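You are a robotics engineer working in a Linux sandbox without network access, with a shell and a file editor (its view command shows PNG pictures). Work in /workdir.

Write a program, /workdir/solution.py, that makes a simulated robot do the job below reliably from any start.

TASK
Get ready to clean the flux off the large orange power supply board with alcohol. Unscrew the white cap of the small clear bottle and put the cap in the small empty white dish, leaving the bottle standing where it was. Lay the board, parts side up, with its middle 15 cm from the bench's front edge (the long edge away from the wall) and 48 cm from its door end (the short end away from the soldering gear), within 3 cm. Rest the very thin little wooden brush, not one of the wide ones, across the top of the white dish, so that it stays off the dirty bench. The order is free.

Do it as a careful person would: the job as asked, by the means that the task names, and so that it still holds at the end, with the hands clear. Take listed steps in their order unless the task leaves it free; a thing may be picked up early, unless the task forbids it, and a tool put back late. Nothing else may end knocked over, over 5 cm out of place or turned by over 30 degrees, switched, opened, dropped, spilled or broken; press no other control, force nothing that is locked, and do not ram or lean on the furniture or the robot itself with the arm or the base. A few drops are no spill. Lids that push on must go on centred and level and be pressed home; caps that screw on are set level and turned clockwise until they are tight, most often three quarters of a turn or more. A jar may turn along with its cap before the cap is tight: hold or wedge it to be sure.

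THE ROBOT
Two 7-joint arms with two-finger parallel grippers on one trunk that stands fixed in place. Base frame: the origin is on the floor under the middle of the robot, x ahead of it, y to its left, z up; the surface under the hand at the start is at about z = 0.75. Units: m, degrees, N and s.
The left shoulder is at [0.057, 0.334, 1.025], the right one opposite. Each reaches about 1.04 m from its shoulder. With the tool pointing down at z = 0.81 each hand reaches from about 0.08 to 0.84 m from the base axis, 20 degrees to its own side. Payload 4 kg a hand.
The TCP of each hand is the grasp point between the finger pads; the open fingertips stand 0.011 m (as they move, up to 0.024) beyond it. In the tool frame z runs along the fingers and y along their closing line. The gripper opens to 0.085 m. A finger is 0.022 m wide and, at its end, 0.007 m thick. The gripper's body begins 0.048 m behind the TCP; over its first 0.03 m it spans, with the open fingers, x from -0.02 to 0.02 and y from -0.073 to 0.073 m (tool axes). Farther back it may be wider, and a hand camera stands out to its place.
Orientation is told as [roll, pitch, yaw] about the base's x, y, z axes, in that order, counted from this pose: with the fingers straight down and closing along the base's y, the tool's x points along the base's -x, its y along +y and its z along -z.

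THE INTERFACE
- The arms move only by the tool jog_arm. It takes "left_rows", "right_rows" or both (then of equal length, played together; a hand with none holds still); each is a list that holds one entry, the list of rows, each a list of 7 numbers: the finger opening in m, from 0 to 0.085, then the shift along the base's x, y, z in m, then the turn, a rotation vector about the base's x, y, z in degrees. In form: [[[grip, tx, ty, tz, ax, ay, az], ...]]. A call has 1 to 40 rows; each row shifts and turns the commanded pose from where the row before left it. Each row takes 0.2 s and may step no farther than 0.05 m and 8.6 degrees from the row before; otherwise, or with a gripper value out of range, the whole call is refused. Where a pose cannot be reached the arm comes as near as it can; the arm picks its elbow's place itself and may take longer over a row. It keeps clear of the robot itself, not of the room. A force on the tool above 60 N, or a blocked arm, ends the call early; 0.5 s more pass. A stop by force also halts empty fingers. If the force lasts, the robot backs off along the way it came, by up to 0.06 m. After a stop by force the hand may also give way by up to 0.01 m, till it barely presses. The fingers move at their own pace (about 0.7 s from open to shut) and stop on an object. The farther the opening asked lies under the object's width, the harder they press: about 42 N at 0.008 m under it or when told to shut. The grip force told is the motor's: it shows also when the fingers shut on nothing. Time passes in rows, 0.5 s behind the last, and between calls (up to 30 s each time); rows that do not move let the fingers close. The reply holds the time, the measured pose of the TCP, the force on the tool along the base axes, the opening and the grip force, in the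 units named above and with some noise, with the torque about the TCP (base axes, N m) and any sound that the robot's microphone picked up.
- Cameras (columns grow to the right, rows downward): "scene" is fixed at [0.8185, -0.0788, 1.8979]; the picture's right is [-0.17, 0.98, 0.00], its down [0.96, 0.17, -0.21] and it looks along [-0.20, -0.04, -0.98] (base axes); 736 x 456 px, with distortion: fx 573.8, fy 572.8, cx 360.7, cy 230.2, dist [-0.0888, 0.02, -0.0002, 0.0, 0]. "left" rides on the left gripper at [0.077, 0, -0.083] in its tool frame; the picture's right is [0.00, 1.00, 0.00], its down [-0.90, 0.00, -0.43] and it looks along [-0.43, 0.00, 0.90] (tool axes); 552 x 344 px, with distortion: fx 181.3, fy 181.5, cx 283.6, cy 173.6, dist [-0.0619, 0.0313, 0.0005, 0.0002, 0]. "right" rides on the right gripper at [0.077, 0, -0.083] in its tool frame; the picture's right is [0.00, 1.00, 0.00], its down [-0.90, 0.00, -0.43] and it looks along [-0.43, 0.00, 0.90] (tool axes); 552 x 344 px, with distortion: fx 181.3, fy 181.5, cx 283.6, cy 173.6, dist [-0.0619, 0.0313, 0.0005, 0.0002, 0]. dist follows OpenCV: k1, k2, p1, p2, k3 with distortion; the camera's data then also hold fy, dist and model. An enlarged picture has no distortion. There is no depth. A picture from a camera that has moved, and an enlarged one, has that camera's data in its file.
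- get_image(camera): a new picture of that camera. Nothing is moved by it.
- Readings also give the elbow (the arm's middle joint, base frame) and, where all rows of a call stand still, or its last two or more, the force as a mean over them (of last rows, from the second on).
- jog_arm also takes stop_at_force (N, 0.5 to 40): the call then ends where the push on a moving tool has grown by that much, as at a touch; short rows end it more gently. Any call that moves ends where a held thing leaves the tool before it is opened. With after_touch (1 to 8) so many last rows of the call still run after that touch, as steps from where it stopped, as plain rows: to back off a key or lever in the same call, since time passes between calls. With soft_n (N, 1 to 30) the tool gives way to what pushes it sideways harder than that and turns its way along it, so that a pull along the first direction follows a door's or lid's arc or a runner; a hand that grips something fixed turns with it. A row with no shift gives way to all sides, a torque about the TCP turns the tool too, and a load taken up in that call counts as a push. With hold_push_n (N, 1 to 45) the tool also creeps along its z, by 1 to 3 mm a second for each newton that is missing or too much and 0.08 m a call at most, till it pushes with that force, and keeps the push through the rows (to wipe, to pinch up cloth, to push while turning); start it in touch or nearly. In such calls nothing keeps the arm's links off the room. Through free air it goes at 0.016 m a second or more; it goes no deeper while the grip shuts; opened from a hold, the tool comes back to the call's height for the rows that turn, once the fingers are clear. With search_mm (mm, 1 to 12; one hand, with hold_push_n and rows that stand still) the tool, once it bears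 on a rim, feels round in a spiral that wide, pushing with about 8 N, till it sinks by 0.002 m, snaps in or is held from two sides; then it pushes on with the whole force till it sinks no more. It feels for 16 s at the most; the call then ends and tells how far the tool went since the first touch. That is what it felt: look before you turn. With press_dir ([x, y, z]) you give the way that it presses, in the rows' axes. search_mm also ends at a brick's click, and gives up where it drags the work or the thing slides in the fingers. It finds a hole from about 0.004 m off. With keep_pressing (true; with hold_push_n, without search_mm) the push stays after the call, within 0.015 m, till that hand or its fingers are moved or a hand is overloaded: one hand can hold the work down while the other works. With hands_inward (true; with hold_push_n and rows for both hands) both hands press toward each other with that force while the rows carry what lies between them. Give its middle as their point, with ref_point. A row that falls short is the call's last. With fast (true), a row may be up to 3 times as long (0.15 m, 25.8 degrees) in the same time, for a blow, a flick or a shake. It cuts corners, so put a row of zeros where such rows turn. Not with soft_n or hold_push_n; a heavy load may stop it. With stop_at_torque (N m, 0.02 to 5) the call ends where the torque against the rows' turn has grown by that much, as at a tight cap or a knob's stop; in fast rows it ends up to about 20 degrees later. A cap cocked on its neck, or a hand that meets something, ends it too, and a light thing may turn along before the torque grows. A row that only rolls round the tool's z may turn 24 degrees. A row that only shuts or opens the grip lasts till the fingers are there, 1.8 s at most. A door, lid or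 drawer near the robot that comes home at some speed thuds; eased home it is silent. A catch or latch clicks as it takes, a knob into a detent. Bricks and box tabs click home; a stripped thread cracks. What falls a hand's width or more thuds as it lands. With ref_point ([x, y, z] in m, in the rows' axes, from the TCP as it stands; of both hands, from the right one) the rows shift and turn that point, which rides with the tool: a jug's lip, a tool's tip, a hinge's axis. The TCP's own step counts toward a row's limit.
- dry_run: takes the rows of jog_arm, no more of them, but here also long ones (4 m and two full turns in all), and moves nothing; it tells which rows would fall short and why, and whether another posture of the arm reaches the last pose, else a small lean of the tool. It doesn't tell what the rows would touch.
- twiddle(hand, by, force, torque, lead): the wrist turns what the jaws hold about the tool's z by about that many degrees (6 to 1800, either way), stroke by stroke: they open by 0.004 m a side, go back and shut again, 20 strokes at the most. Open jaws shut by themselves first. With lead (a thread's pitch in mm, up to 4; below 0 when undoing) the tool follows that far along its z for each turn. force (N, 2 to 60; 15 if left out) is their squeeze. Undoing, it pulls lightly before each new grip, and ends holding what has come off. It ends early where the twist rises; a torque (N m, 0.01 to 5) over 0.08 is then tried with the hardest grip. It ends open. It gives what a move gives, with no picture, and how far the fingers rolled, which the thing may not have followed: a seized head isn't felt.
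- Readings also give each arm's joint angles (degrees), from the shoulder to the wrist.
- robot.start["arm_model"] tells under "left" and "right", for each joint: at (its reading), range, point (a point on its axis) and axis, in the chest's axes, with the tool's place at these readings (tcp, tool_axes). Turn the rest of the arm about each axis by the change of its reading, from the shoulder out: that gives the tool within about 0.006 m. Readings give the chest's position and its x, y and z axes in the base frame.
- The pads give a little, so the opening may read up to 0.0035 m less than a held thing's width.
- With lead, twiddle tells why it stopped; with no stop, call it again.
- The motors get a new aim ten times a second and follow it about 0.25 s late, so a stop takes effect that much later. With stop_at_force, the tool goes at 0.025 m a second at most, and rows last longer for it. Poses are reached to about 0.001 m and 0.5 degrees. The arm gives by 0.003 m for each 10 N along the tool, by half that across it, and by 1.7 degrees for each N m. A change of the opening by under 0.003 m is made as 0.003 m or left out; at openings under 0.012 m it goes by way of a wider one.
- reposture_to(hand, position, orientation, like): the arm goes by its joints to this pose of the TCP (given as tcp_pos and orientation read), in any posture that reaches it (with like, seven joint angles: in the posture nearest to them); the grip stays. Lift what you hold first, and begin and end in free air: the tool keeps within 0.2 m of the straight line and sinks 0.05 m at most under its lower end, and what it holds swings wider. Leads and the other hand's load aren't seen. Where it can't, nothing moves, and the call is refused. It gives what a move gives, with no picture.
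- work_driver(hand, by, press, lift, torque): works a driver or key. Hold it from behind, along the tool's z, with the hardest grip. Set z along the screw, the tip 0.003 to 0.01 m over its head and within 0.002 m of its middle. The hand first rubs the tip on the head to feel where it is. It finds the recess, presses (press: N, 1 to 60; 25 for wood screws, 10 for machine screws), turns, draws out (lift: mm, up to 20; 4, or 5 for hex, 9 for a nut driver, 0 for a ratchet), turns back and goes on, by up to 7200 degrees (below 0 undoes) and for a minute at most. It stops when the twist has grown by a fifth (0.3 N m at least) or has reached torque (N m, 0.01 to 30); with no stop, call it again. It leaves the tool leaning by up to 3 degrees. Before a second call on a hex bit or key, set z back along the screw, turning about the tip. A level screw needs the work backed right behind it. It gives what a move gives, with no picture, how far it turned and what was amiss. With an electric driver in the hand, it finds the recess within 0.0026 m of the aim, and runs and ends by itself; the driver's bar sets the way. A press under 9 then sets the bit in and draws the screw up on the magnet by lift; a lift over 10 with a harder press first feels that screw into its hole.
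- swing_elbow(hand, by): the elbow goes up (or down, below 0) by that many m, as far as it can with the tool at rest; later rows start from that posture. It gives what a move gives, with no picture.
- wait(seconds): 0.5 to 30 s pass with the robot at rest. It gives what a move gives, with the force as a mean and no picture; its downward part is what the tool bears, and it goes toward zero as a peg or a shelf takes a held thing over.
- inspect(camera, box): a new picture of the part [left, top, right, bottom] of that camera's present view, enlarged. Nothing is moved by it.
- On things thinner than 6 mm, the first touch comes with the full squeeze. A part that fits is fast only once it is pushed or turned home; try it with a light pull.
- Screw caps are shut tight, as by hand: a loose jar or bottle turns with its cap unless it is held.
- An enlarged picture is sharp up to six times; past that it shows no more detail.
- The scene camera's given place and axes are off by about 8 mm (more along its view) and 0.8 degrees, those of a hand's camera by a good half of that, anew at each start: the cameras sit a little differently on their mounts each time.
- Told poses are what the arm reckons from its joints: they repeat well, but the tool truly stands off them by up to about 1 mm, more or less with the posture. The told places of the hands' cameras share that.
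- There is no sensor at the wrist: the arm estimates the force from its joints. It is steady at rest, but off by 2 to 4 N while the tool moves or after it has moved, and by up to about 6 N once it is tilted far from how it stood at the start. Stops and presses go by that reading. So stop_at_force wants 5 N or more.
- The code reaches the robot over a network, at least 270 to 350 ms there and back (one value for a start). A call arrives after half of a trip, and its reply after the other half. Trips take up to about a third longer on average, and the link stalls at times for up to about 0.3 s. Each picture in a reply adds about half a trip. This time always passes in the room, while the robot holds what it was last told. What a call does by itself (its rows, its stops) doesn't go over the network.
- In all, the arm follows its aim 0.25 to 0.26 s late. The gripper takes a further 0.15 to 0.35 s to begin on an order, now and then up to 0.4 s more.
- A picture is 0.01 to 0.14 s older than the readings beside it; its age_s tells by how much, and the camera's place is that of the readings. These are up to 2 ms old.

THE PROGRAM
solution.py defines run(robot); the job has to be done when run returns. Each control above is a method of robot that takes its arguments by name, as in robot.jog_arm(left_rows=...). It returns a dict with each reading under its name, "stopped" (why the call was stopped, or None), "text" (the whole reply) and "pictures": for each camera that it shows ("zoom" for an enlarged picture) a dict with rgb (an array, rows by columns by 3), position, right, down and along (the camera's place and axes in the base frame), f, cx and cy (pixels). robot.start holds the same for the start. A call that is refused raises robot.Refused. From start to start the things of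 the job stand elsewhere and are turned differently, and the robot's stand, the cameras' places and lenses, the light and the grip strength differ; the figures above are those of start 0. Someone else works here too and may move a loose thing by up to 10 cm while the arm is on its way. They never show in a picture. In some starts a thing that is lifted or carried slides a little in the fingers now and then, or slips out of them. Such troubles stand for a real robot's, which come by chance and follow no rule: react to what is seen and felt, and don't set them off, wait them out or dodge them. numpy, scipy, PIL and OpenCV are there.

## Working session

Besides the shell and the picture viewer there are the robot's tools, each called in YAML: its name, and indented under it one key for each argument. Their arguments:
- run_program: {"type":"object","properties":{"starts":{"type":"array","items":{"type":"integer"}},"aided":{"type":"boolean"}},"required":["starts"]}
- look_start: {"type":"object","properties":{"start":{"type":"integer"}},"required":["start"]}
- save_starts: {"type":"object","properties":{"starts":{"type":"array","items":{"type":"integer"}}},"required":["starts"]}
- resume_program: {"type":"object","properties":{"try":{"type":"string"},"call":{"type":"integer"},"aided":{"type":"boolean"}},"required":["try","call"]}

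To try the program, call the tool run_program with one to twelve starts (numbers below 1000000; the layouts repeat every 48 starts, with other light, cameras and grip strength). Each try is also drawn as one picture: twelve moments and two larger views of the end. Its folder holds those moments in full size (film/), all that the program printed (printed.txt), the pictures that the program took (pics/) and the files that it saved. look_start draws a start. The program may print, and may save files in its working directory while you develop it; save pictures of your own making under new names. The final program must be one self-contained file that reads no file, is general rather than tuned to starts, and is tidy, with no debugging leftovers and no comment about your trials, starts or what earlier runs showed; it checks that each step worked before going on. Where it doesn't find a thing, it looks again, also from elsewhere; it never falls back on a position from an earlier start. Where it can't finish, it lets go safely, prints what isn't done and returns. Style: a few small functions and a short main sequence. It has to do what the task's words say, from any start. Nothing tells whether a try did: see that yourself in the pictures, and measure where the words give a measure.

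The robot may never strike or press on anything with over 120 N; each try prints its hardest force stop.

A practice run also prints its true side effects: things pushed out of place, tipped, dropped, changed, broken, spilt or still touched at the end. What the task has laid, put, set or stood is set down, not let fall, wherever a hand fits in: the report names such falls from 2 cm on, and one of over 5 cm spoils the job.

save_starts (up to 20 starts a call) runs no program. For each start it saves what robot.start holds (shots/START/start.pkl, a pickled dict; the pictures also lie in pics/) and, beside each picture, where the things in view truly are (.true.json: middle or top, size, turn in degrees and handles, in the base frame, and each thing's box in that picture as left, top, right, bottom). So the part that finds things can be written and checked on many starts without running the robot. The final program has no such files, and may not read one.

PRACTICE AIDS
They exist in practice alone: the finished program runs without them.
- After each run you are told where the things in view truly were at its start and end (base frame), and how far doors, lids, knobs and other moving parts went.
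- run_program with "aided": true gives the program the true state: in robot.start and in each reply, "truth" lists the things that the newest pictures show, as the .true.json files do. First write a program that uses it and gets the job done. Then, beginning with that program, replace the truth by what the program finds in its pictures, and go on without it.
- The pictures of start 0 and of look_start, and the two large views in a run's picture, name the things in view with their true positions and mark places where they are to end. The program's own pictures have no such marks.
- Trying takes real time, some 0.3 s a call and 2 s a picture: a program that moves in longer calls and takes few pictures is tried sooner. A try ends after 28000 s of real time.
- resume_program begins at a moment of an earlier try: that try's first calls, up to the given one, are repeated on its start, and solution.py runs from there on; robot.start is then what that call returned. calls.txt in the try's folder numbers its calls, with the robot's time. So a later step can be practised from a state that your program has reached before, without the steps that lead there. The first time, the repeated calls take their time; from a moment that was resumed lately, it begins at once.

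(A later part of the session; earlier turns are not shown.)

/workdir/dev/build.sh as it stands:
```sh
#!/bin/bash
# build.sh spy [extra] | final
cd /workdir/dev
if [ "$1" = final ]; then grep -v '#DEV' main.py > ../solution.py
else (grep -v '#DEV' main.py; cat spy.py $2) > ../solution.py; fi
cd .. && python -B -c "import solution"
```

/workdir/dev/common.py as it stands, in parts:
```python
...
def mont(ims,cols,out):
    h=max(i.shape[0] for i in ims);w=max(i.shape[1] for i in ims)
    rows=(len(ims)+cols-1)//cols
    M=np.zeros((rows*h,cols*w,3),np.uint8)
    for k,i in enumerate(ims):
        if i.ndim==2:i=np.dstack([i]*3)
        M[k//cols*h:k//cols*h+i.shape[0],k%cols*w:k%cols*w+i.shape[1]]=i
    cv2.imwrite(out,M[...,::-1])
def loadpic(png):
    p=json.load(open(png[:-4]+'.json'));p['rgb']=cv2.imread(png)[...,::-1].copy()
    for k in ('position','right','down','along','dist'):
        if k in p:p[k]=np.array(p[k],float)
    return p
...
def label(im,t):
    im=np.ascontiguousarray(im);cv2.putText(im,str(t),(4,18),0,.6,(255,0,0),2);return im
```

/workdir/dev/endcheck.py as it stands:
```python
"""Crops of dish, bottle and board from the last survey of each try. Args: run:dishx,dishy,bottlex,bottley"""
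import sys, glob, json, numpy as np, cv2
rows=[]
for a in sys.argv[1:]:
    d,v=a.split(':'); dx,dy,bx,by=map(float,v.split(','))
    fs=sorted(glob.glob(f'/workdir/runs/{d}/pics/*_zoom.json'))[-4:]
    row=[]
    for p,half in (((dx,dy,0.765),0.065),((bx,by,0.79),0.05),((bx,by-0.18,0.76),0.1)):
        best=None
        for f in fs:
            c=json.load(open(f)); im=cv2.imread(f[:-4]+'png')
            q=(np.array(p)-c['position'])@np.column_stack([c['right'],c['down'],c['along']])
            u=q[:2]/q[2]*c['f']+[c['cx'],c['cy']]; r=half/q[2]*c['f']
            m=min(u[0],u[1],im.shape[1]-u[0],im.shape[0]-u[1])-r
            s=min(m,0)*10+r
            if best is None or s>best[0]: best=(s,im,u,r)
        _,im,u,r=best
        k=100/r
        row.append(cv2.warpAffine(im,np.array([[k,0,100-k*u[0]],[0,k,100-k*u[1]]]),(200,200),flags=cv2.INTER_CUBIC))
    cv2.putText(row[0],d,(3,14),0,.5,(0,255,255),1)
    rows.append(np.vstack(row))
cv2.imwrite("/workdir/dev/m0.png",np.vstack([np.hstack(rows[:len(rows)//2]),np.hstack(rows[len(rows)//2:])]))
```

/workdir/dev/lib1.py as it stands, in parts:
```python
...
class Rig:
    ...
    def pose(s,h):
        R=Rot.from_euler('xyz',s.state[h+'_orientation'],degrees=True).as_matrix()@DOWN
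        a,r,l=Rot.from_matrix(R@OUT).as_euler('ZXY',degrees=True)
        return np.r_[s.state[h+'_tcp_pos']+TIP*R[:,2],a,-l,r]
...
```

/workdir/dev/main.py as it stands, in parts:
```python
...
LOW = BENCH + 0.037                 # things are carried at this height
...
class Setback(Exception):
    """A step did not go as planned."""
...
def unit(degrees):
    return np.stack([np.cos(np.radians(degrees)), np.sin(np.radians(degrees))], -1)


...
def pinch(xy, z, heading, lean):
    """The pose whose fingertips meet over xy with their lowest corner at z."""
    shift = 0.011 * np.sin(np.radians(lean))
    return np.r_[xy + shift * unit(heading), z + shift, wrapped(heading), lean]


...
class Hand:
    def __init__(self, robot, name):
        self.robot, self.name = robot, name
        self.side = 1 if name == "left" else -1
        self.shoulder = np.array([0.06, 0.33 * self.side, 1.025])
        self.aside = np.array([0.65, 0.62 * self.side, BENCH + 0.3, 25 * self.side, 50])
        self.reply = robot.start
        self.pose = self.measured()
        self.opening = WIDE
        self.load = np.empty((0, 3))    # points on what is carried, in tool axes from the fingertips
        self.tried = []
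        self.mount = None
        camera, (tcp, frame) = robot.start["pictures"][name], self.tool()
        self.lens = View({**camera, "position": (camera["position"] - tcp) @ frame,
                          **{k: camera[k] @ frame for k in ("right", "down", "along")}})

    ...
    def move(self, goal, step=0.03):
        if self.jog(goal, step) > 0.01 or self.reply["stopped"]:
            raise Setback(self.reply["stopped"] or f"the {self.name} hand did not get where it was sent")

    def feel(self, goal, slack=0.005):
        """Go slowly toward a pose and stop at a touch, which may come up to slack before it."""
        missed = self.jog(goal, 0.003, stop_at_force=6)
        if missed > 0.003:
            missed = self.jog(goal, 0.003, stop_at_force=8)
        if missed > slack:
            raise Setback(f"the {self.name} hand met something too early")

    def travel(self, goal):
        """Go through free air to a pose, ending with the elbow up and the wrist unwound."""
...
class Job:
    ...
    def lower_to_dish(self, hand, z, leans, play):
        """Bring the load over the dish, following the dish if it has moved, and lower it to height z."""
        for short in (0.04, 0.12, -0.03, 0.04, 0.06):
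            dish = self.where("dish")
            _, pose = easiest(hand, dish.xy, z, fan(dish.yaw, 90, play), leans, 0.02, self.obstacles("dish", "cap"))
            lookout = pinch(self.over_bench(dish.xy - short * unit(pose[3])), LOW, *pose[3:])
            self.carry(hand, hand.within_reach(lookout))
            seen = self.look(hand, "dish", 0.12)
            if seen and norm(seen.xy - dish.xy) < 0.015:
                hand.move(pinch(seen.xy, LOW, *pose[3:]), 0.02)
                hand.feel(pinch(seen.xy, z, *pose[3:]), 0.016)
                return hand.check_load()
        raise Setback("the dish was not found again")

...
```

run_program:
  starts: [1032,1033,1034,1035,1036,1037,1038,1039,1040,1041,1042,1043]

```text
start 1032: the program ran to its end; ended at 364 s after 132 calls; force stops 0; side effects: none; picture: runs/022_start1032/film.png
truly, at the start (base frame, m): small clear bottle middle [0.65, 0.05, 0.78], turned -90.0 degrees; cleaning dish middle [0.882, -0.011, 0.76], turned -118.0 degrees; power supply board middle [0.838, -0.137, 0.761], turned 90.0 degrees; workbench front top [0.62, -0.17, 0.75], turned -90.0 degrees; fine flux brush middle [0.559, 0.192, 0.753], turned 103.0 degrees; lid middle [0.65, 0.05, 0.808], turned -90.0 degrees
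truly, at the end (base frame, m): small clear bottle middle [0.65, 0.05, 0.78], turned -90.0 degrees; cleaning dish middle [0.882, -0.011, 0.76], turned -118.0 degrees; power supply board middle [0.65, -0.129, 0.761], turned 90.0 degrees; workbench front top [0.62, -0.17, 0.75], turned -90.0 degrees; fine flux brush middle [0.877, -0.009, 0.773], turned 151.0 degrees; soldering iron middle [0.868, -0.655, 0.789], turned 0.0 degrees; solder reel middle [0.836, -0.728, 0.761], turned 0.0 degrees; iron stand middle [0.879, -0.655, 0.779], turned -90.0 degrees; iron cord middle [0.84, -0.822, 0.755]; brass wool tip cleaner middle [0.94, -0.728, 0.763], turned -90.0 degrees
truly, parts that move: narrow ribbon cable turns from -12 (shut) to 80 (open) degrees: 2 at the start, 2 to 2 on the way, 2 at the end; tweezers leg turns from 0 (shut) to 4 (open) degrees: -0 at the start, -0 to -0 on the way, -0 at the end; wide ribbon cable turns from -12 (shut) to 80 (open) degrees: -0 at the start, -0 to -0 on the way, -0 at the end; volume shaft turns from 0 (shut) to 270 (open) degrees: 0 at the start, 0 to 0 on the way, 0 at the end; meter dial turns from 0 (shut) to 180 (open) degrees: 90 at the start, 90 to 90 on the way, 90 at the end
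All done.

start 1033: the program ran to its end; ended at 410 s after 154 calls; force stops 0; side effects: none; picture: runs/022_start1033/film.png
truly, at the start (base frame, m): small clear bottle middle [0.65, 0.1, 0.78], turned -90.0 degrees; cleaning dish middle [0.668, 0.366, 0.76], turned 76.0 degrees; power supply board middle [0.909, 0.047, 0.761], turned 90.0 degrees; workbench front top [0.62, -0.12, 0.75], turned -90.0 degrees; fine flux brush middle [0.604, 0.071, 0.753], turned -106.0 degrees; lid middle [0.65, 0.1, 0.808], turned -90.0 degrees
truly, at the end (base frame, m): small clear bottle middle [0.65, 0.1, 0.78], turned -91.0 degrees; cleaning dish middle [0.668, 0.366, 0.76], turned 76.0 degrees; power supply board middle [0.65, -0.076, 0.761], turned 90.0 degrees; workbench front top [0.62, -0.12, 0.75], turned -90.0 degrees; fine flux brush middle [0.662, 0.367, 0.773], turned 165.0 degrees; soldering iron middle [0.868, -0.605, 0.789], turned 0.0 degrees; solder reel middle [0.836, -0.678, 0.761], turned 0.0 degrees; iron stand middle [0.879, -0.605, 0.779], turned -90.0 degrees; lid middle [0.67, 0.368, 0.759], turned 86.0 degrees; iron cord middle [0.84, -0.772, 0.755]; brass wool tip cleaner middle [0.94, -0.678, 0.763], turned -90.0 degrees; desoldering pump middle [0.62, -0.941, 0.759], turned -90.0 degrees
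truly, parts that move: narrow ribbon cable turns from -12 (shut) to 80 (open) degrees: 2 at the start, 2 to 2 on the way, 2 at the end; tweezers leg turns from 0 (shut) to 4 (open) degrees: -0 at the start, -0 to -0 on the way, -0 at the end; wide ribbon cable turns from -12 (shut) to 80 (open) degrees: -0 at the start, -0 to -0 on the way, -0 at the end; volume shaft turns from 0 (shut) to 270 (open) degrees: 0 at the start, 0 to 0 on the way, 0 at the end; meter dial turns from 0 (shut) to 180 (open) degrees: 90 at the start, 90 to 90 on the way, 90 at the end; disc tray slides from 0 (shut) to 90 (open) mm: 0 at the start, 0 to 0 on the way, 0 at the end
While resting the brush across the dish: the left hand did not get a proper hold
All done.

start 1034: the program ran to its end; ended at 360 s after 132 calls; force stops 0; side effects: none; picture: runs/022_start1034/film.png
truly, at the start (base frame, m): small clear bottle middle [0.65, 0.1, 0.78], turned -90.0 degrees; cleaning dish middle [0.66, 0.194, 0.76], turned 62.0 degrees; power supply board middle [0.857, 0.048, 0.761], turned 90.0 degrees; workbench front top [0.62, -0.12, 0.75], turned -90.0 degrees; fine flux brush middle [0.559, 0.098, 0.753], turned 92.0 degrees; lid middle [0.65, 0.1, 0.808], turned -90.0 degrees
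truly, at the end (base frame, m): small clear bottle middle [0.649, 0.101, 0.78], turned -90.0 degrees; cleaning dish middle [0.66, 0.194, 0.76], turned 62.0 degrees; power supply board middle [0.652, -0.077, 0.761], turned 90.0 degrees; workbench front top [0.62, -0.12, 0.75], turned -90.0 degrees; fine flux brush middle [0.654, 0.196, 0.773], turned 152.0 degrees; soldering iron middle [0.868, -0.605, 0.789], turned 0.0 degrees; solder reel middle [0.836, -0.678, 0.761], turned 0.0 degrees; iron stand middle [0.879, -0.605, 0.779], turned -90.0 degrees; iron cord middle [0.84, -0.772, 0.755]; brass wool tip cleaner middle [0.94, -0.678, 0.763], turned -90.0 degrees; desoldering pump middle [0.62, -0.941, 0.759], turned -90.0 degrees
truly, parts that move: narrow ribbon cable turns from -12 (shut) to 80 (open) degrees: 2 at the start, 2 to 2 on the way, 2 at the end; tweezers leg turns from 0 (shut) to 4 (open) degrees: -0 at the start, -0 to -0 on the way, -0 at the end; wide ribbon cable turns from -12 (shut) to 80 (open) degrees: -0 at the start, -0 to -0 on the way, -0 at the end; meter dial turns from 0 (shut) to 180 (open) degrees: 90 at the start, 90 to 90 on the way, 90 at the end
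All done.

start 1035: the program ran to its end; ended at 364 s after 133 calls; force stops 0; side effects: none; picture: runs/022_start1035/film.png
truly, at the start (base frame, m): small clear bottle middle [0.65, 0.05, 0.78], turned -90.0 degrees; cleaning dish middle [0.787, -0.093, 0.76], turned -88.0 degrees; power supply board middle [0.928, -0.013, 0.761], turned 90.0 degrees; workbench front top [0.62, -0.17, 0.75], turned -90.0 degrees; fine flux brush middle [0.739, 0.144, 0.753], turned 135.0 degrees; lid middle [0.65, 0.05, 0.808], turned -90.0 degrees
truly, at the end (base frame, m): small clear bottle middle [0.65, 0.05, 0.78], turned -90.0 degrees; cleaning dish middle [0.787, -0.094, 0.76], turned -87.0 degrees; power supply board middle [0.65, -0.127, 0.761], turned 90.0 degrees; workbench front top [0.62, -0.17, 0.75], turned -90.0 degrees; fine flux brush middle [0.78, -0.096, 0.773], turned -178.0 degrees; soldering iron middle [0.867, -0.655, 0.789], turned 0.0 degrees; solder reel middle [0.836, -0.728, 0.761], turned 0.0 degrees; iron stand middle [0.879, -0.655, 0.779], turned -90.0 degrees; iron cord middle [0.84, -0.822, 0.755]; brass wool tip cleaner middle [0.94, -0.728, 0.763], turned -90.0 degrees
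truly, parts that move: narrow ribbon cable turns from -12 (shut) to 80 (open) degrees: 2 at the start, 2 to 2 on the way, 2 at the end; wide ribbon cable turns from -12 (shut) to 80 (open) degrees: -0 at the start, -0 to -0 on the way, -0 at the end; tweezers leg turns from 0 (shut) to 4 (open) degrees: -0 at the start, -0 to -0 on the way, -0 at the end; volume shaft turns from 0 (shut) to 270 (open) degrees: 0 at the start, 0 to 0 on the way, 0 at the end
All done.

start 1036: the program ran to its end; ended at 366 s after 132 calls; force stops 0; side effects: none; picture: runs/022_start1036/film.png
truly, at the start (base frame, m): small clear bottle middle [0.7, 0.05, 0.78], turned -90.0 degrees; cleaning dish middle [0.786, 0.182, 0.76], turned 122.0 degrees; power supply board middle [0.969, -0.018, 0.761], turned 90.0 degrees; workbench front top [0.67, -0.17, 0.75], turned -90.0 degrees; fine flux brush middle [0.625, 0.048, 0.753], turned 91.0 degrees; lid middle [0.7, 0.05, 0.808], turned -90.0 degrees
truly, at the end (base frame, m): small clear bottle middle [0.701, 0.05, 0.78], turned -90.0 degrees; cleaning dish middle [0.786, 0.182, 0.76], turned 123.0 degrees; power supply board middle [0.698, -0.128, 0.761], turned 90.0 degrees; workbench front top [0.67, -0.17, 0.75], turned -90.0 degrees; fine flux brush middle [0.782, 0.178, 0.773], turned -148.0 degrees; soldering iron middle [0.918, -0.655, 0.789], turned 0.0 degrees; solder reel middle [0.886, -0.728, 0.761], turned 0.0 degrees; iron stand middle [0.929, -0.655, 0.779], turned -90.0 degrees
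truly, parts that move: narrow ribbon cable turns from -12 (shut) to 80 (open) degrees: 2 at the start, 2 to 2 on the way, 2 at the end; wide ribbon cable turns from -12 (shut) to 80 (open) degrees: -0 at the start, -0 to -0 on the way, -0 at the end; volume shaft turns from 0 (shut) to 270 (open) degrees: 0 at the start, 0 to 0 on the way, 0 at the end; tweezers leg turns from 0 (shut) to 4 (open) degrees: -0 at the start, -0 to -0 on the way, -0 at the end
All done.

start 1037: the program ran to its end; ended at 401 s after 154 calls; force stops 0; side effects: none; picture: runs/022_start1037/film.png
truly, at the start (base frame, m): small clear bottle middle [0.6, 0.05, 0.78], turned -90.0 degrees; cleaning dish middle [0.488, 0.157, 0.76], turned -34.0 degrees; power supply board middle [0.788, -0.114, 0.761], turned 90.0 degrees; workbench front top [0.57, -0.17, 0.75], turned -90.0 degrees; fine flux brush middle [0.637, 0.194, 0.753], turned 27.0 degrees; lid middle [0.6, 0.05, 0.808], turned -90.0 degrees
truly, at the end (base frame, m): small clear bottle middle [0.6, 0.05, 0.78], turned -90.0 degrees; cleaning dish middle [0.488, 0.158, 0.76], turned -35.0 degrees; power supply board middle [0.601, -0.126, 0.761], turned 90.0 degrees; workbench front top [0.57, -0.17, 0.75], turned -90.0 degrees; fine flux brush middle [0.495, 0.153, 0.773], turned -35.0 degrees; soldering iron middle [0.818, -0.655, 0.789], turned 0.0 degrees; solder reel middle [0.786, -0.728, 0.761], turned 0.0 degrees; iron stand middle [0.829, -0.655, 0.779], turned -90.0 degrees; iron cord middle [0.79, -0.822, 0.755]; brass wool tip cleaner middle [0.89, -0.728, 0.763], turned -90.0 degrees; player top cover middle [0.887, -0.42, 0.765], turned -95.0 degrees; white vape middle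 [0.935, -0.452, 0.791], turned -76.0 degrees; large cross screwdriver middle [0.824, -0.374, 0.795], turned -178.0 degrees
truly, parts that move: narrow ribbon cable turns from -12 (shut) to 80 (open) degrees: 2 at the start, 2 to 2 on the way, 2 at the end; wide ribbon cable turns from -12 (shut) to 80 (open) degrees: -0 at the start, -0 to -0 on the way, -0 at the end; volume shaft turns from 0 (shut) to 270 (open) degrees: 0 at the start, 0 to 0 on the way, 0 at the end; tweezers leg turns from 0 (shut) to 4 (open) degrees: -0 at the start, -0 to -0 on the way, -0 at the end; meter dial turns from 0 (shut) to 180 (open) degrees: 90 at the start, 90 to 90 on the way, 90 at the end
While resting the brush across the dish: the left hand did not get a proper hold
All done.

start 1038: the program ran to its end; ended at 435 s after 161 calls; force stops 0; side effects: none; picture: runs/022_start1038/film.png
truly, at the start (base frame, m): small clear bottle middle [0.6, 0.0, 0.78], turned -90.0 degrees; cleaning dish middle [0.614, 0.1, 0.76], turned -151.0 degrees; power supply board middle [0.814, -0.078, 0.761], turned 90.0 degrees; workbench front top [0.57, -0.22, 0.75], turned -90.0 degrees; fine flux brush middle [0.554, -0.01, 0.753], turned 92.0 degrees; lid middle [0.6, 0.0, 0.808], turned -90.0 degrees
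truly, at the end (base frame, m): small clear bottle middle [0.6, 0.0, 0.78], turned -90.0 degrees; cleaning dish middle [0.617, 0.101, 0.76], turned -151.0 degrees; power supply board middle [0.597, -0.177, 0.761], turned 90.0 degrees; workbench front top [0.57, -0.22, 0.75], turned -90.0 degrees; fine flux brush middle [0.63, 0.108, 0.773], turned 30.0 degrees; soldering iron middle [0.818, -0.705, 0.789], turned 0.0 degrees; iron stand middle [0.829, -0.705, 0.779], turned -90.0 degrees; solder reel middle [0.786, -0.778, 0.761], turned 0.0 degrees; player top cover middle [0.887, -0.47, 0.765], turned -95.0 degrees; large cross screwdriver middle [0.824, -0.424, 0.795], turned -178.0 degrees; white vape middle [0.935, -0.502, 0.791], turned -76.0 degrees; brass wool tip cleaner middle [0.89, -0.778, 0.763], turned -90.0 degrees; iron cord middle [0.79, -0.872, 0.755]; player front panel middle [0.872, -0.378, 0.789], turned -5.0 degrees
truly, parts that move: narrow ribbon cable turns from -12 (shut) to 80 (open) degrees: 2 at the start, 2 to 2 on the way, 2 at the end; wide ribbon cable turns from -12 (shut) to 80 (open) degrees: -0 at the start, -0 to -0 on the way, -0 at the end; volume shaft turns from 0 (shut) to 270 (open) degrees: 0 at the start, 0 to 0 on the way, 0 at the end; tweezers leg turns from 0 (shut) to 4 (open) degrees: -0 at the start, -0 to -0 on the way, -0 at the end; meter dial turns from 0 (shut) to 180 (open) degrees: 90 at the start, 90 to 90 on the way, 90 at the end
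While resting the brush across the dish: stopped in row 3 (right hand): the held thing left the tool; the commanded pose is now the measured one
All done.

start 1039: the program ran to its end; ended at 354 s after 134 calls; force stops 0; side effects: none; picture: runs/022_start1039/film.png
truly, at the start (base frame, m): small clear bottle middle [0.6, 0.1, 0.78], turned -90.0 degrees; cleaning dish middle [0.727, 0.097, 0.76], turned 164.0 degrees; power supply board middle [0.785, -0.09, 0.761], turned 90.0 degrees; workbench front top [0.57, -0.12, 0.75], turned -90.0 degrees; fine flux brush middle [0.569, 0.182, 0.753], turned -27.0 degrees; lid middle [0.6, 0.1, 0.808], turned -90.0 degrees
truly, at the end (base frame, m): small clear bottle middle [0.601, 0.1, 0.78], turned -90.0 degrees; cleaning dish middle [0.727, 0.096, 0.76], turned 164.0 degrees; power supply board middle [0.599, -0.077, 0.761], turned 90.0 degrees; workbench front top [0.57, -0.12, 0.75], turned -90.0 degrees; fine flux brush middle [0.735, 0.093, 0.773], turned -15.0 degrees; soldering iron middle [0.817, -0.605, 0.789], turned 0.0 degrees; solder reel middle [0.786, -0.678, 0.761], turned 0.0 degrees; iron stand middle [0.829, -0.605, 0.779], turned -90.0 degrees; iron cord middle [0.79, -0.772, 0.755]; brass wool tip cleaner middle [0.89, -0.678, 0.763], turned -90.0 degrees; desoldering pump middle [0.57, -0.941, 0.759], turned -90.0 degrees
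truly, parts that move: narrow ribbon cable turns from -12 (shut) to 80 (open) degrees: 2 at the start, 2 to 2 on the way, 2 at the end; tweezers leg turns from 0 (shut) to 4 (open) degrees: -0 at the start, -0 to -0 on the way, -0 at the end; wide ribbon cable turns from -12 (shut) to 80 (open) degrees: -0 at the start, -0 to -0 on the way, -0 at the end; volume shaft turns from 0 (shut) to 270 (open) degrees: 0 at the start, 0 to 0 on the way, 0 at the end; meter dial turns from 0 (shut) to 180 (open) degrees: 90 at the start, 90 to 90 on the way, 90 at the end
All done.

start 1040: the program ran to its end; ended at 358 s after 132 calls; force stops 0; side effects: none; picture: runs/022_start1040/film.png
truly, at the start (base frame, m): small clear bottle middle [0.65, 0.1, 0.78], turned -90.0 degrees; cleaning dish middle [0.731, 0.258, 0.76], turned 41.0 degrees; power supply board middle [0.917, 0.091, 0.761], turned 90.0 degrees; workbench front top [0.62, -0.12, 0.75], turned -90.0 degrees; fine flux brush middle [0.532, -0.024, 0.753], turned -64.0 degrees; lid middle [0.65, 0.1, 0.808], turned -90.0 degrees
truly, at the end (base frame, m): small clear bottle middle [0.65, 0.1, 0.78], turned -90.0 degrees; cleaning dish middle [0.731, 0.258, 0.76], turned 41.0 degrees; power supply board middle [0.652, -0.079, 0.761], turned 90.0 degrees; workbench front top [0.62, -0.12, 0.75], turned -90.0 degrees; fine flux brush middle [0.735, 0.252, 0.773], turned -49.0 degrees; soldering iron middle [0.867, -0.605, 0.789], turned 0.0 degrees; solder reel middle [0.836, -0.678, 0.761], turned 0.0 degrees; iron stand middle [0.879, -0.605, 0.779], turned -90.0 degrees; iron cord middle [0.84, -0.772, 0.755]; brass wool tip cleaner middle [0.94, -0.678, 0.763],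 turned -90.0 degrees; desoldering pump middle [0.62, -0.941, 0.759], turned -90.0 degrees
truly, parts that move: narrow ribbon cable turns from -12 (shut) to 80 (open) degrees: 2 at the start, 2 to 2 on the way, 2 at the end; tweezers leg turns from 0 (shut) to 4 (open) degrees: -0 at the start, -0 to -0 on the way, -0 at the end; wide ribbon cable turns from -12 (shut) to 80 (open) degrees: -0 at the start, -0 to -0 on the way, -0 at the end; volume shaft turns from 0 (shut) to 270 (open) degrees: 0 at the start, 0 to 0 on the way, 0 at the end; meter dial turns from 0 (shut) to 180 (open) degrees: 90 at the start, 90 to 90 on the way, 90 at the end
All done.

start 1041: the program ran to its end; ended at 398 s after 151 calls; force stops 0; side effects: none; picture: runs/022_start1041/film.png
truly, at the start (base frame, m): small clear bottle middle [0.65, 0.1, 0.78], turned -90.0 degrees; cleaning dish middle [0.707, 0.214, 0.76], turned -89.0 degrees; power supply board middle [0.848, 0.025, 0.761], turned 90.0 degrees; workbench front top [0.62, -0.12, 0.75], turned -90.0 degrees; fine flux brush middle [0.53, 0.1, 0.753], turned -173.0 degrees; lid middle [0.65, 0.1, 0.808], turned -90.0 degrees
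truly, at the end (base frame, m): small clear bottle middle [0.651, 0.1, 0.78], turned -90.0 degrees; cleaning dish middle [0.707, 0.214, 0.76], turned -89.0 degrees; power supply board middle [0.652, -0.076, 0.761], turned 90.0 degrees; workbench front top [0.62, -0.12, 0.75], turned -90.0 degrees; fine flux brush middle [0.703, 0.215, 0.773], turned -178.0 degrees; soldering iron middle [0.867, -0.605, 0.789], turned 0.0 degrees; solder reel middle [0.836, -0.678, 0.761], turned 0.0 degrees; iron stand middle [0.879, -0.605, 0.779], turned -90.0 degrees; iron cord middle [0.84, -0.772, 0.755]; brass wool tip cleaner middle [0.94, -0.678, 0.763], turned -90.0 degrees; desoldering pump middle [0.62, -0.941, 0.759], turned -90.0 degrees
truly, parts that move: narrow ribbon cable turns from -12 (shut) to 80 (open) degrees: 2 at the start, 2 to 2 on the way, 2 at the end; tweezers leg turns from 0 (shut) to 4 (open) degrees: -0 at the start, -0 to -0 on the way, -0 at the end; wide ribbon cable turns from -12 (shut) to 80 (open) degrees: -0 at the start, -0 to -0 on the way, -0 at the end; volume shaft turns from 0 (shut) to 270 (open) degrees: 0 at the start, 0 to 0 on the way, 0 at the end; meter dial turns from 0 (shut) to 180 (open) degrees: 90 at the start, 90 to 90 on the way, 90 at the end
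While resting the brush across the dish: the brush is not where the survey showed it
All done.

start 1042: the program ran to its end; ended at 406 s after 151 calls; force stops 0; side effects: none; picture: runs/022_start1042/film.png
truly, at the start (base frame, m): small clear bottle middle [0.7, 0.1, 0.78], turned -90.0 degrees; cleaning dish middle [0.788, 0.285, 0.76], turned 67.0 degrees; power supply board middle [0.935, 0.034, 0.761], turned 90.0 degrees; workbench front top [0.67, -0.12, 0.75], turned -90.0 degrees; fine flux brush middle [0.609, 0.227, 0.753], turned 179.0 degrees; lid middle [0.7, 0.1, 0.808], turned -90.0 degrees
truly, at the end (base frame, m): small clear bottle middle [0.701, 0.099, 0.78], turned -90.0 degrees; cleaning dish middle [0.788, 0.286, 0.76], turned 67.0 degrees; power supply board middle [0.702, -0.077, 0.761], turned 90.0 degrees; workbench front top [0.67, -0.12, 0.75], turned -90.0 degrees; fine flux brush middle [0.783, 0.288, 0.773], turned 157.0 degrees; soldering iron middle [0.917, -0.605, 0.789], turned 0.0 degrees; solder reel middle [0.886, -0.678, 0.761], turned 0.0 degrees; iron stand middle [0.929, -0.605, 0.779], turned -90.0 degrees; iron cord middle [0.89, -0.772, 0.755]; desoldering pump middle [0.67, -0.941, 0.759], turned -90.0 degrees
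truly, parts that move: narrow ribbon cable turns from -12 (shut) to 80 (open) degrees: 2 at the start, 2 to 2 on the way, 2 at the end; tweezers leg turns from 0 (shut) to 4 (open) degrees: -0 at the start, -0 to -0 on the way, -0 at the end; wide ribbon cable turns from -12 (shut) to 80 (open) degrees: -0 at the start, -0 to -0 on the way, -0 at the end; meter dial turns from 0 (shut) to 180 (open) degrees: 90 at the start, 90 to 90 on the way, 90 at the end
While resting the brush across the dish: the brush is not where the survey showed it
All done.

start 1043: the program ran to its end; ended at 355 s after 133 calls; force stops 0; side effects: none; picture: runs/022_start1043/film.png
truly, at the start (base frame, m): small clear bottle middle [0.65, 0.1, 0.78], turned -90.0 degrees; cleaning dish middle [0.701, 0.33, 0.76], turned 174.0 degrees; power supply board middle [0.887, 0.136, 0.761], turned 90.0 degrees; workbench front top [0.62, -0.12, 0.75], turned -90.0 degrees; fine flux brush middle [0.72, 0.221, 0.753], turned -144.0 degrees; lid middle [0.65, 0.1, 0.808], turned -90.0 degrees
truly, at the end (base frame, m): small clear bottle middle [0.649, 0.101, 0.78], turned -90.0 degrees; cleaning dish middle [0.701, 0.33, 0.76], turned 175.0 degrees; power supply board middle [0.652, -0.077, 0.761], turned 90.0 degrees; workbench front top [0.62, -0.12, 0.75], turned -90.0 degrees; fine flux brush middle [0.696, 0.33, 0.773], turned 174.0 degrees; soldering iron middle [0.868, -0.605, 0.789], turned 0.0 degrees; solder reel middle [0.836, -0.678, 0.761], turned 0.0 degrees; iron stand middle [0.879, -0.605, 0.779], turned -90.0 degrees; iron cord middle [0.84, -0.772, 0.755]; lid middle [0.703, 0.329, 0.759], turned 77.0 degrees; brass wool tip cleaner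 middle [0.94, -0.678, 0.763], turned -90.0 degrees; desoldering pump middle [0.62, -0.941, 0.759], turned -90.0 degrees
truly, parts that move: narrow ribbon cable turns from -12 (shut) to 80 (open) degrees: 2 at the start, 2 to 2 on the way, 2 at the end; tweezers leg turns from 0 (shut) to 4 (open) degrees: -0 at the start, -0 to -0 on the way, -0 at the end; wide ribbon cable turns from -12 (shut) to 80 (open) degrees: -0 at the start, -0 to -0 on the way, -0 at the end; volume shaft turns from 0 (shut) to 270 (open) degrees: 0 at the start, 0 to 0 on the way, 0 at the end; meter dial turns from 0 (shut) to 180 (open) degrees: 90 at the start, 90 to 90 on the way, 90 at the end; disc tray slides from 0 (shut) to 90 (open) mm: 0 at the start, 0 to 0 on the way, 0 at the end
All done.
```

```bash
cd /workdir && python dev/endcheck.py 022_start1032:0.882,-0.011,0.65,0.05 022_start1033:0.668,0.366,0.65,0.1 022_start1034:0.66,0.194,0.65,0.1 022_start1035:0.787,-0.094,0.65,0.05 022_start1036:0.786,0.182,0.7,0.05 022_start1037:0.488,0.158,0.6,0.05 022_start1038:0.617,0.101,0.6,0 022_start1039:0.727,0.096,0.6,0.1 022_start1040:0.731,0.258,0.65,0.1 022_start1041:0.707,0.214,0.65,0.1 022_start1042:0.788,0.286,0.7,0.1 022_start1043:0.701,0.33,0.65,0.1; cd dev; python - <<'EOF'
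import glob
from common import *
ims=[]
for s in (1033,1037):
    Z=[(int(f.split('/')[-1][:3]),loadpic(f)) for f in sorted(glob.glob(f'/workdir/runs/022_start{s}/pics/*_zoom.png'))]
    k=[i for i,(n,p) in enumerate(Z) if n>95 and p['position'][2]<1.07][0]
    pre=[i for i,(n,p) in enumerate(Z) if i<k and np.allclose(p['position'],Z[k+2][1]['position'],atol=.01)]
    pre=[i for i in pre if abs(Z[i][1]['f']-Z[k+2][1]['f'])<20][-1]
    for i in (pre,k,k+1,k+2):
        n,p=Z[i]; ims.append(label(cv2.resize(p['rgb'],None,fx=.65,fy=.65,interpolation=cv2.INTER_AREA),f'{s}:{n}'))
Z=[(int(f.split('/')[-1][:3]),loadpic(f)) for f in sorted(glob.glob(f'/workdir/runs/022_start1038/pics/*_zoom.png'))]
for n,p in Z:
    if 95<n<145 and (p['position'][2]<1.07 or (p['position'][0]<.6 and p['position'][1]>.2)): ims.append(label(cv2.resize(p['rgb'],None,fx=.65,fy=.65,interpolation=cv2.INTER_AREA),f'1038:{n}'))
mont(ims,4,'m1.png')
EOF
```

```text
(no output)
```

View /workdir/dev/m0.png

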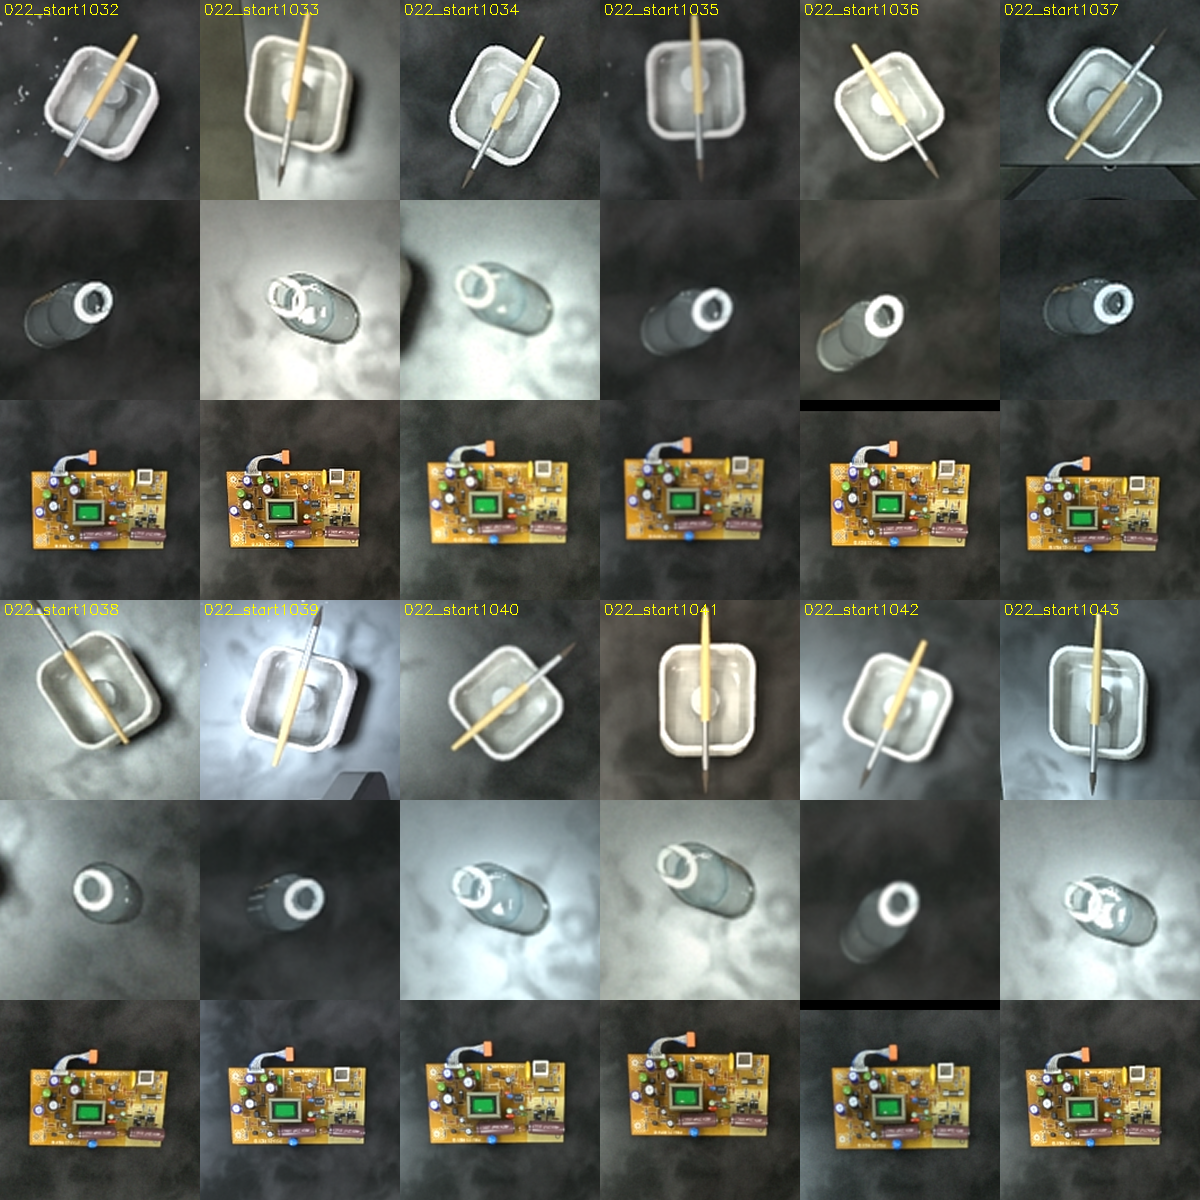

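View /workdir/dev/m1.png

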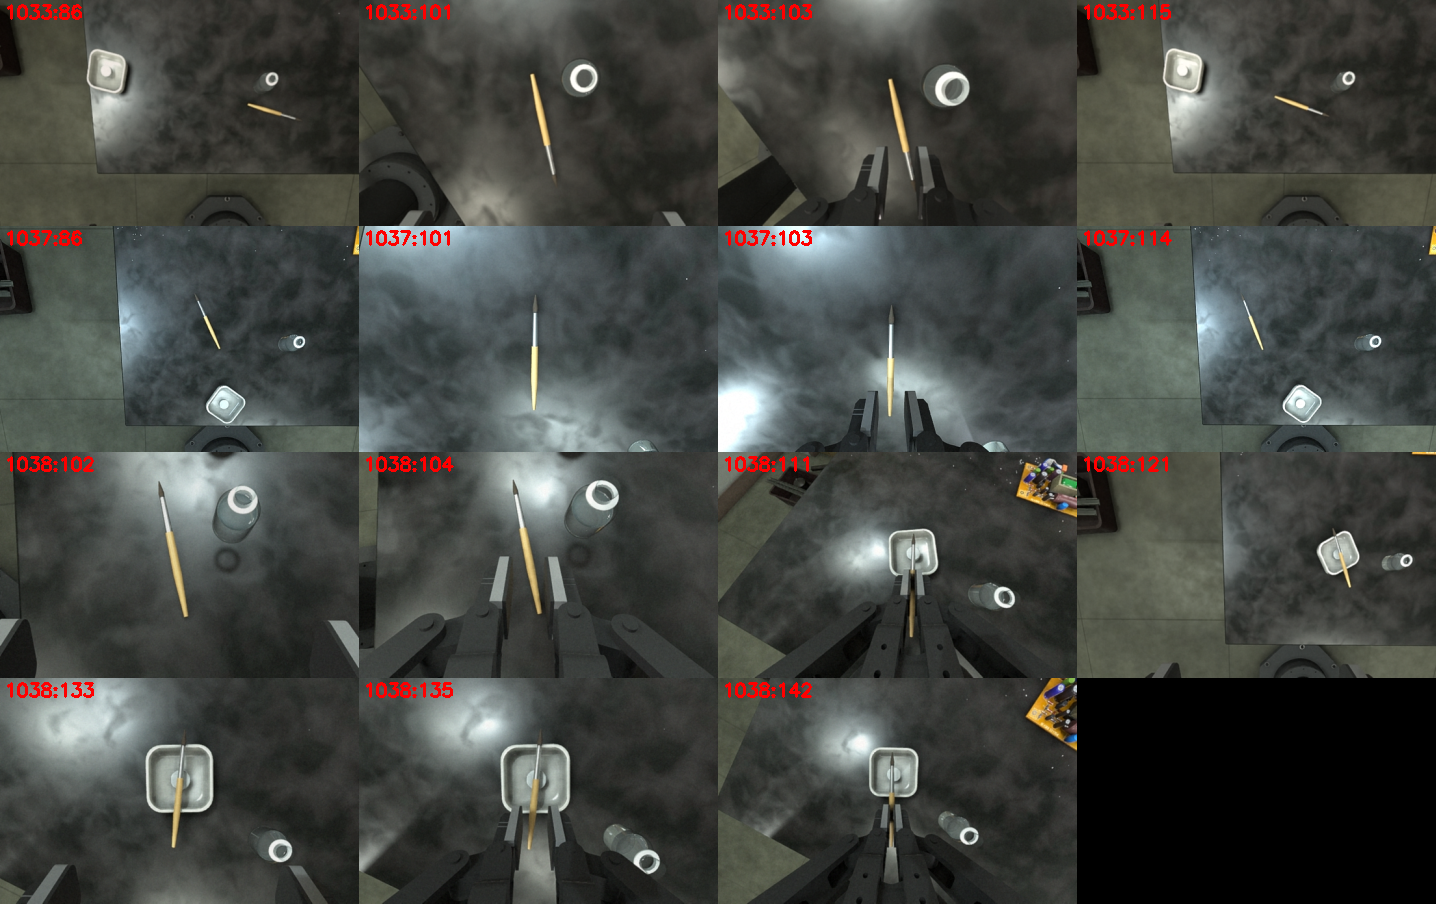

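```bash
cd /workdir/dev && cp ../solution.py solution_022.py && ./build.sh spy; cat fault.py x.py
```

```text
# ---- fault injection: let the load fall once
_jog, _take = Hand.jog, Job.take
_F = dict(name=None, done=set())
def _ftake(self, hand, name):
    _take(self, hand, name); _F['name'] = name; _F['job'] = self; _F['way'] = 0
    _F.setdefault('rng', np.random.default_rng(int(self.robot.start['pictures']['scene']['rgb'].sum())))
    _F['at'] = _F['rng'].uniform(*FAULTS.get(name, (0, 0)))
def _fjog(self, goal, step=0.03, **o):
    n = _F['name']
    if len(self.load) and n in FAULTS and n not in _F['done'] and step == 0.02:
        d = _F['job'].things['dish'].xy
        for p in np.linspace(self.pose, goal, 60):
            if norm(p[:2] - d) < _F['at']:
                _F['done'].add(n); _jog(self, p, step); w = self.width()
                self.jaws(w + 0.01); self.jaws(0); print('FAULT', n, np.round(p, 3).tolist())
                self.reply['stopped'] = 'fault'
                return 0.05
    return _jog(self, goal, step, **o)
Hand.jog, Job.take = _fjog, _ftake


# ---- fault injection: let the load fall once
_jog, _take = Hand.jog, Job.take
_F = dict(name=None, done=set())
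def _ftake(self, hand, name):
    _take(self, hand, name); _F['name'] = name; _F['job'] = self; _F['way'] = 0
    _F.setdefault('rng', np.random.default_rng(int(self.robot.start['pictures']['scene']['rgb'].sum())))
    _F['at'] = _F['rng'].uniform(*FAULTS.get(name, (0, 0)))
def _fjog(self, goal, step=0.03, **o):
    n = _F['name']
    if len(self.load) and n in FAULTS and n not in _F['done'] and step == 0.02:
        d = _F['job'].things['dish'].xy
        for p in np.linspace(self.pose, goal, 60):
            if norm(p[:2] - d) < _F['at']:
                _F['done'].add(n); _jog(self, p, step); w = self.width()
                self.jaws(w + 0.01); self.jaws(0); print('FAULT', n, np.round(p, 3).tolist())
                self.reply['stopped'] = 'fault'
                return 0.05
    return _jog(self, goal, step, **o)
Hand.jog, Job.take = _fjog, _ftake
FAULTS = {}
_l2d = Job.lower_to_dish
def _fl(self, hand, *a):
    d = self.things['dish']; rng = _F['rng']
    for _ in range(50):
        xy = d.xy + rng.uniform(.05, .1) * unit(rng.uniform(0, 360))
        if np.allclose(xy, self.over_bench(xy)) and clearance(np.array([[*xy, BENCH]]), self.obstacles('dish', 'cap')) > .04: break
    self.things['dish'] = d._replace(xy=xy); print('SHIFT', np.round(xy - d.xy, 3))
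    return _l2d(self, hand, *a)
Job.lower_to_dish = _fl
```

run_program:
  starts: [1038]
  aided: true

```text
start 1038: the program ran to its end; ended at 415 s after 152 calls; force stops 0; side effects: none; picture: runs/023_start1038/film.png
truly, at the start (base frame, m): small clear bottle middle [0.6, 0.0, 0.78], turned -90.0 degrees; cleaning dish middle [0.614, 0.1, 0.76], turned -151.0 degrees; power supply board middle [0.814, -0.078, 0.761], turned 90.0 degrees; workbench front top [0.57, -0.22, 0.75], turned -90.0 degrees; fine flux brush middle [0.554, -0.01, 0.753], turned 92.0 degrees; lid middle [0.6, 0.0, 0.808], turned -90.0 degrees
truly, at the end (base frame, m): small clear bottle middle [0.601, 0.0, 0.78], turned -90.0 degrees; cleaning dish middle [0.614, 0.1, 0.76], turned -151.0 degrees; power supply board middle [0.597, -0.177, 0.761], turned 90.0 degrees; workbench front top [0.57, -0.22, 0.75], turned -90.0 degrees; fine flux brush middle [0.621, 0.103, 0.773], turned 30.0 degrees; soldering iron middle [0.818, -0.705, 0.789], turned 0.0 degrees; iron stand middle [0.829, -0.705, 0.779], turned -90.0 degrees; solder reel middle [0.786, -0.778, 0.761], turned 0.0 degrees; player top cover middle [0.887, -0.47, 0.765], turned -95.0 degrees; large cross screwdriver middle [0.824, -0.424, 0.795], turned -178.0 degrees; white vape middle [0.935, -0.502, 0.791], turned -76.0 degrees; brass wool tip cleaner middle [0.89, -0.778, 0.763], turned -90.0 degrees; iron cord middle [0.79, -0.872, 0.755]; player front panel middle [0.872, -0.378, 0.789], turned -5.0 degrees
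truly, parts that move: narrow ribbon cable turns from -12 (shut) to 80 (open) degrees: 2 at the start, 2 to 2 on the way, 2 at the end; wide ribbon cable turns from -12 (shut) to 80 (open) degrees: -0 at the start, -0 to -0 on the way, -0 at the end; volume shaft turns from 0 (shut) to 270 (open) degrees: 0 at the start, 0 to 0 on the way, 0 at the end; tweezers leg turns from 0 (shut) to 4 (open) degrees: -0 at the start, -0 to -0 on the way, -0 at the end; meter dial turns from 0 (shut) to 180 (open) degrees: 90 at the start, 90 to 90 on the way, 90 at the end
While resting the brush across the dish: the brush is not where the survey showed it
All done.
```

```bash
cd /workdir/dev && sed -n 78,125p ../runs/022_start1038/calls.txt | awk '{printf "%s:%s:%s ", $1, $2, substr($4,1,3)}'; cat > x3.py <<'EOF'

# resume shim: the cap is already off
_ji = Job.__init__
def _jinit(self, robot):
    robot.start["pictures"] = {n: robot.get_image(camera=n)["pictures"][n] for n in ("left", "right")}
    _ji(self, robot); self.capped_views = [1]
Job.__init__ = _jinit
stray_cap = lambda *a: None
Job.board_in_place = lambda self: True
EOF
./build.sh spy x3.py
```

```text
78:234.1:rep 79:234.4:ins 80:236.9:jog 81:237.5:ins 82:241.7:jog 83:243.7:jog 84:247.1:jog 85:248.9:jog 86:250.7:jog 87:251.1:ins 88:253.1:jog 89:254.8:jog 90:256.6:jog 91:258.2:jog 92:259.3:jog 93:262.8:jog 94:266.0:rep 95:269.9:rep 96:270.2:ins 97:272.6:rep 98:273.0:ins 99:276.7:rep 100:281.4:rep 101:281.8:ins 102:283.9:rep 103:284.3:ins 104:289.4:rep 105:304.9:rep 106:305.3:ins 107:307.9:jog 108:308.3:ins 109:311.7:jog 110:313.4:jog 111:315.1:jog 112:317.6:jog 113:318.6:jog 114:319.8:jog 115:320.1:ins 116:321.9:jog 117:323.9:jog 118:325.7:jog 119:327.4:jog 120:328.8:jog 121:329.9:jog 122:333.4:jog 123:338.7:rep 124:342.6:rep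 125:343.0:ins 
```

```bash
cd /workdir/dev && python - <<'EOF'
s = open('main.py').read()
def sub(a, b):
    global s
    assert s.count(a) == 1, a
    s = s.replace(a, b)
sub('''        self.tried = []
''', '''        self.shortfall = 0              # how far, along the heading, a touch kept the fingertips from their aim
        self.tried = []
''')
sub('''            raise Setback(f"the {self.name} hand met something too early")
''', '''            raise Setback(f"the {self.name} hand met something too early")
        self.shortfall = (goal - self.pose)[:2] @ unit(goal[3])
''')
sub('''                hand.move(pinch(seen.xy, LOW, *pose[3:]), 0.02)
                hand.feel(pinch(seen.xy, z, *pose[3:]), 0.016)
''', '''                aim = seen.xy - hand.shortfall * unit(pose[3])
                hand.move(pinch(aim, LOW, *pose[3:]), 0.02)
                hand.feel(pinch(aim, z, *pose[3:]), 0.016)
''')
open('main.py', 'w').write(s)
EOF
./build.sh spy x3.py
```

```text
(no output)
```

resume_program:
  try: "022_start1038"
  call: 94
  aided: true

```text
start 1038: the program ran to its end; ended at 415 s after 63 calls; force stops 0; side effects: none; picture: runs/024_start1038/film.png
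truly, at the start (base frame, m): small clear bottle middle [0.6, 0.0, 0.78], turned -90.0 degrees; cleaning dish middle [0.614, 0.1, 0.76], turned -151.0 degrees; power supply board middle [0.814, -0.078, 0.761], turned 90.0 degrees; workbench front top [0.57, -0.22, 0.75], turned -90.0 degrees; fine flux brush middle [0.554, -0.01, 0.753], turned 92.0 degrees; lid middle [0.6, 0.0, 0.808], turned -90.0 degrees
truly, at the end (base frame, m): small clear bottle middle [0.6, 0.0, 0.78], turned -90.0 degrees; cleaning dish middle [0.619, 0.103, 0.76], turned -151.0 degrees; power supply board middle [0.814, -0.078, 0.761], turned 90.0 degrees; workbench front top [0.57, -0.22, 0.75], turned -90.0 degrees; fine flux brush middle [0.628, 0.107, 0.773], turned 30.0 degrees; soldering iron middle [0.818, -0.705, 0.789], turned 0.0 degrees; iron stand middle [0.829, -0.705, 0.779], turned -90.0 degrees; solder reel middle [0.786, -0.778, 0.761], turned 0.0 degrees; player top cover middle [0.887, -0.47, 0.765], turned -95.0 degrees; large cross screwdriver middle [0.824, -0.424, 0.795], turned -178.0 degrees; white vape middle [0.935, -0.502, 0.791], turned -76.0 degrees; brass wool tip cleaner middle [0.89, -0.778, 0.763], turned -90.0 degrees; iron cord middle [0.79, -0.872, 0.755]; player front panel middle [0.872, -0.378, 0.789], turned -5.0 degrees
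truly, parts that move: narrow ribbon cable turns from -12 (shut) to 80 (open) degrees: 2 at the start, 2 to 2 on the way, 2 at the end; wide ribbon cable turns from -12 (shut) to 80 (open) degrees: -0 at the start, -0 to -0 on the way, -0 at the end; tweezers leg turns from 0 (shut) to 4 (open) degrees: -0 at the start, -0 to -0 on the way, -0 at the end; meter dial turns from 0 (shut) to 180 (open) degrees: 90 at the start, 90 to 90 on the way, 90 at the end; volume shaft turns from 0 (shut) to 270 (open) degrees: 0 at the start, 0 to 0 on the way, 0 at the end
All done.
```

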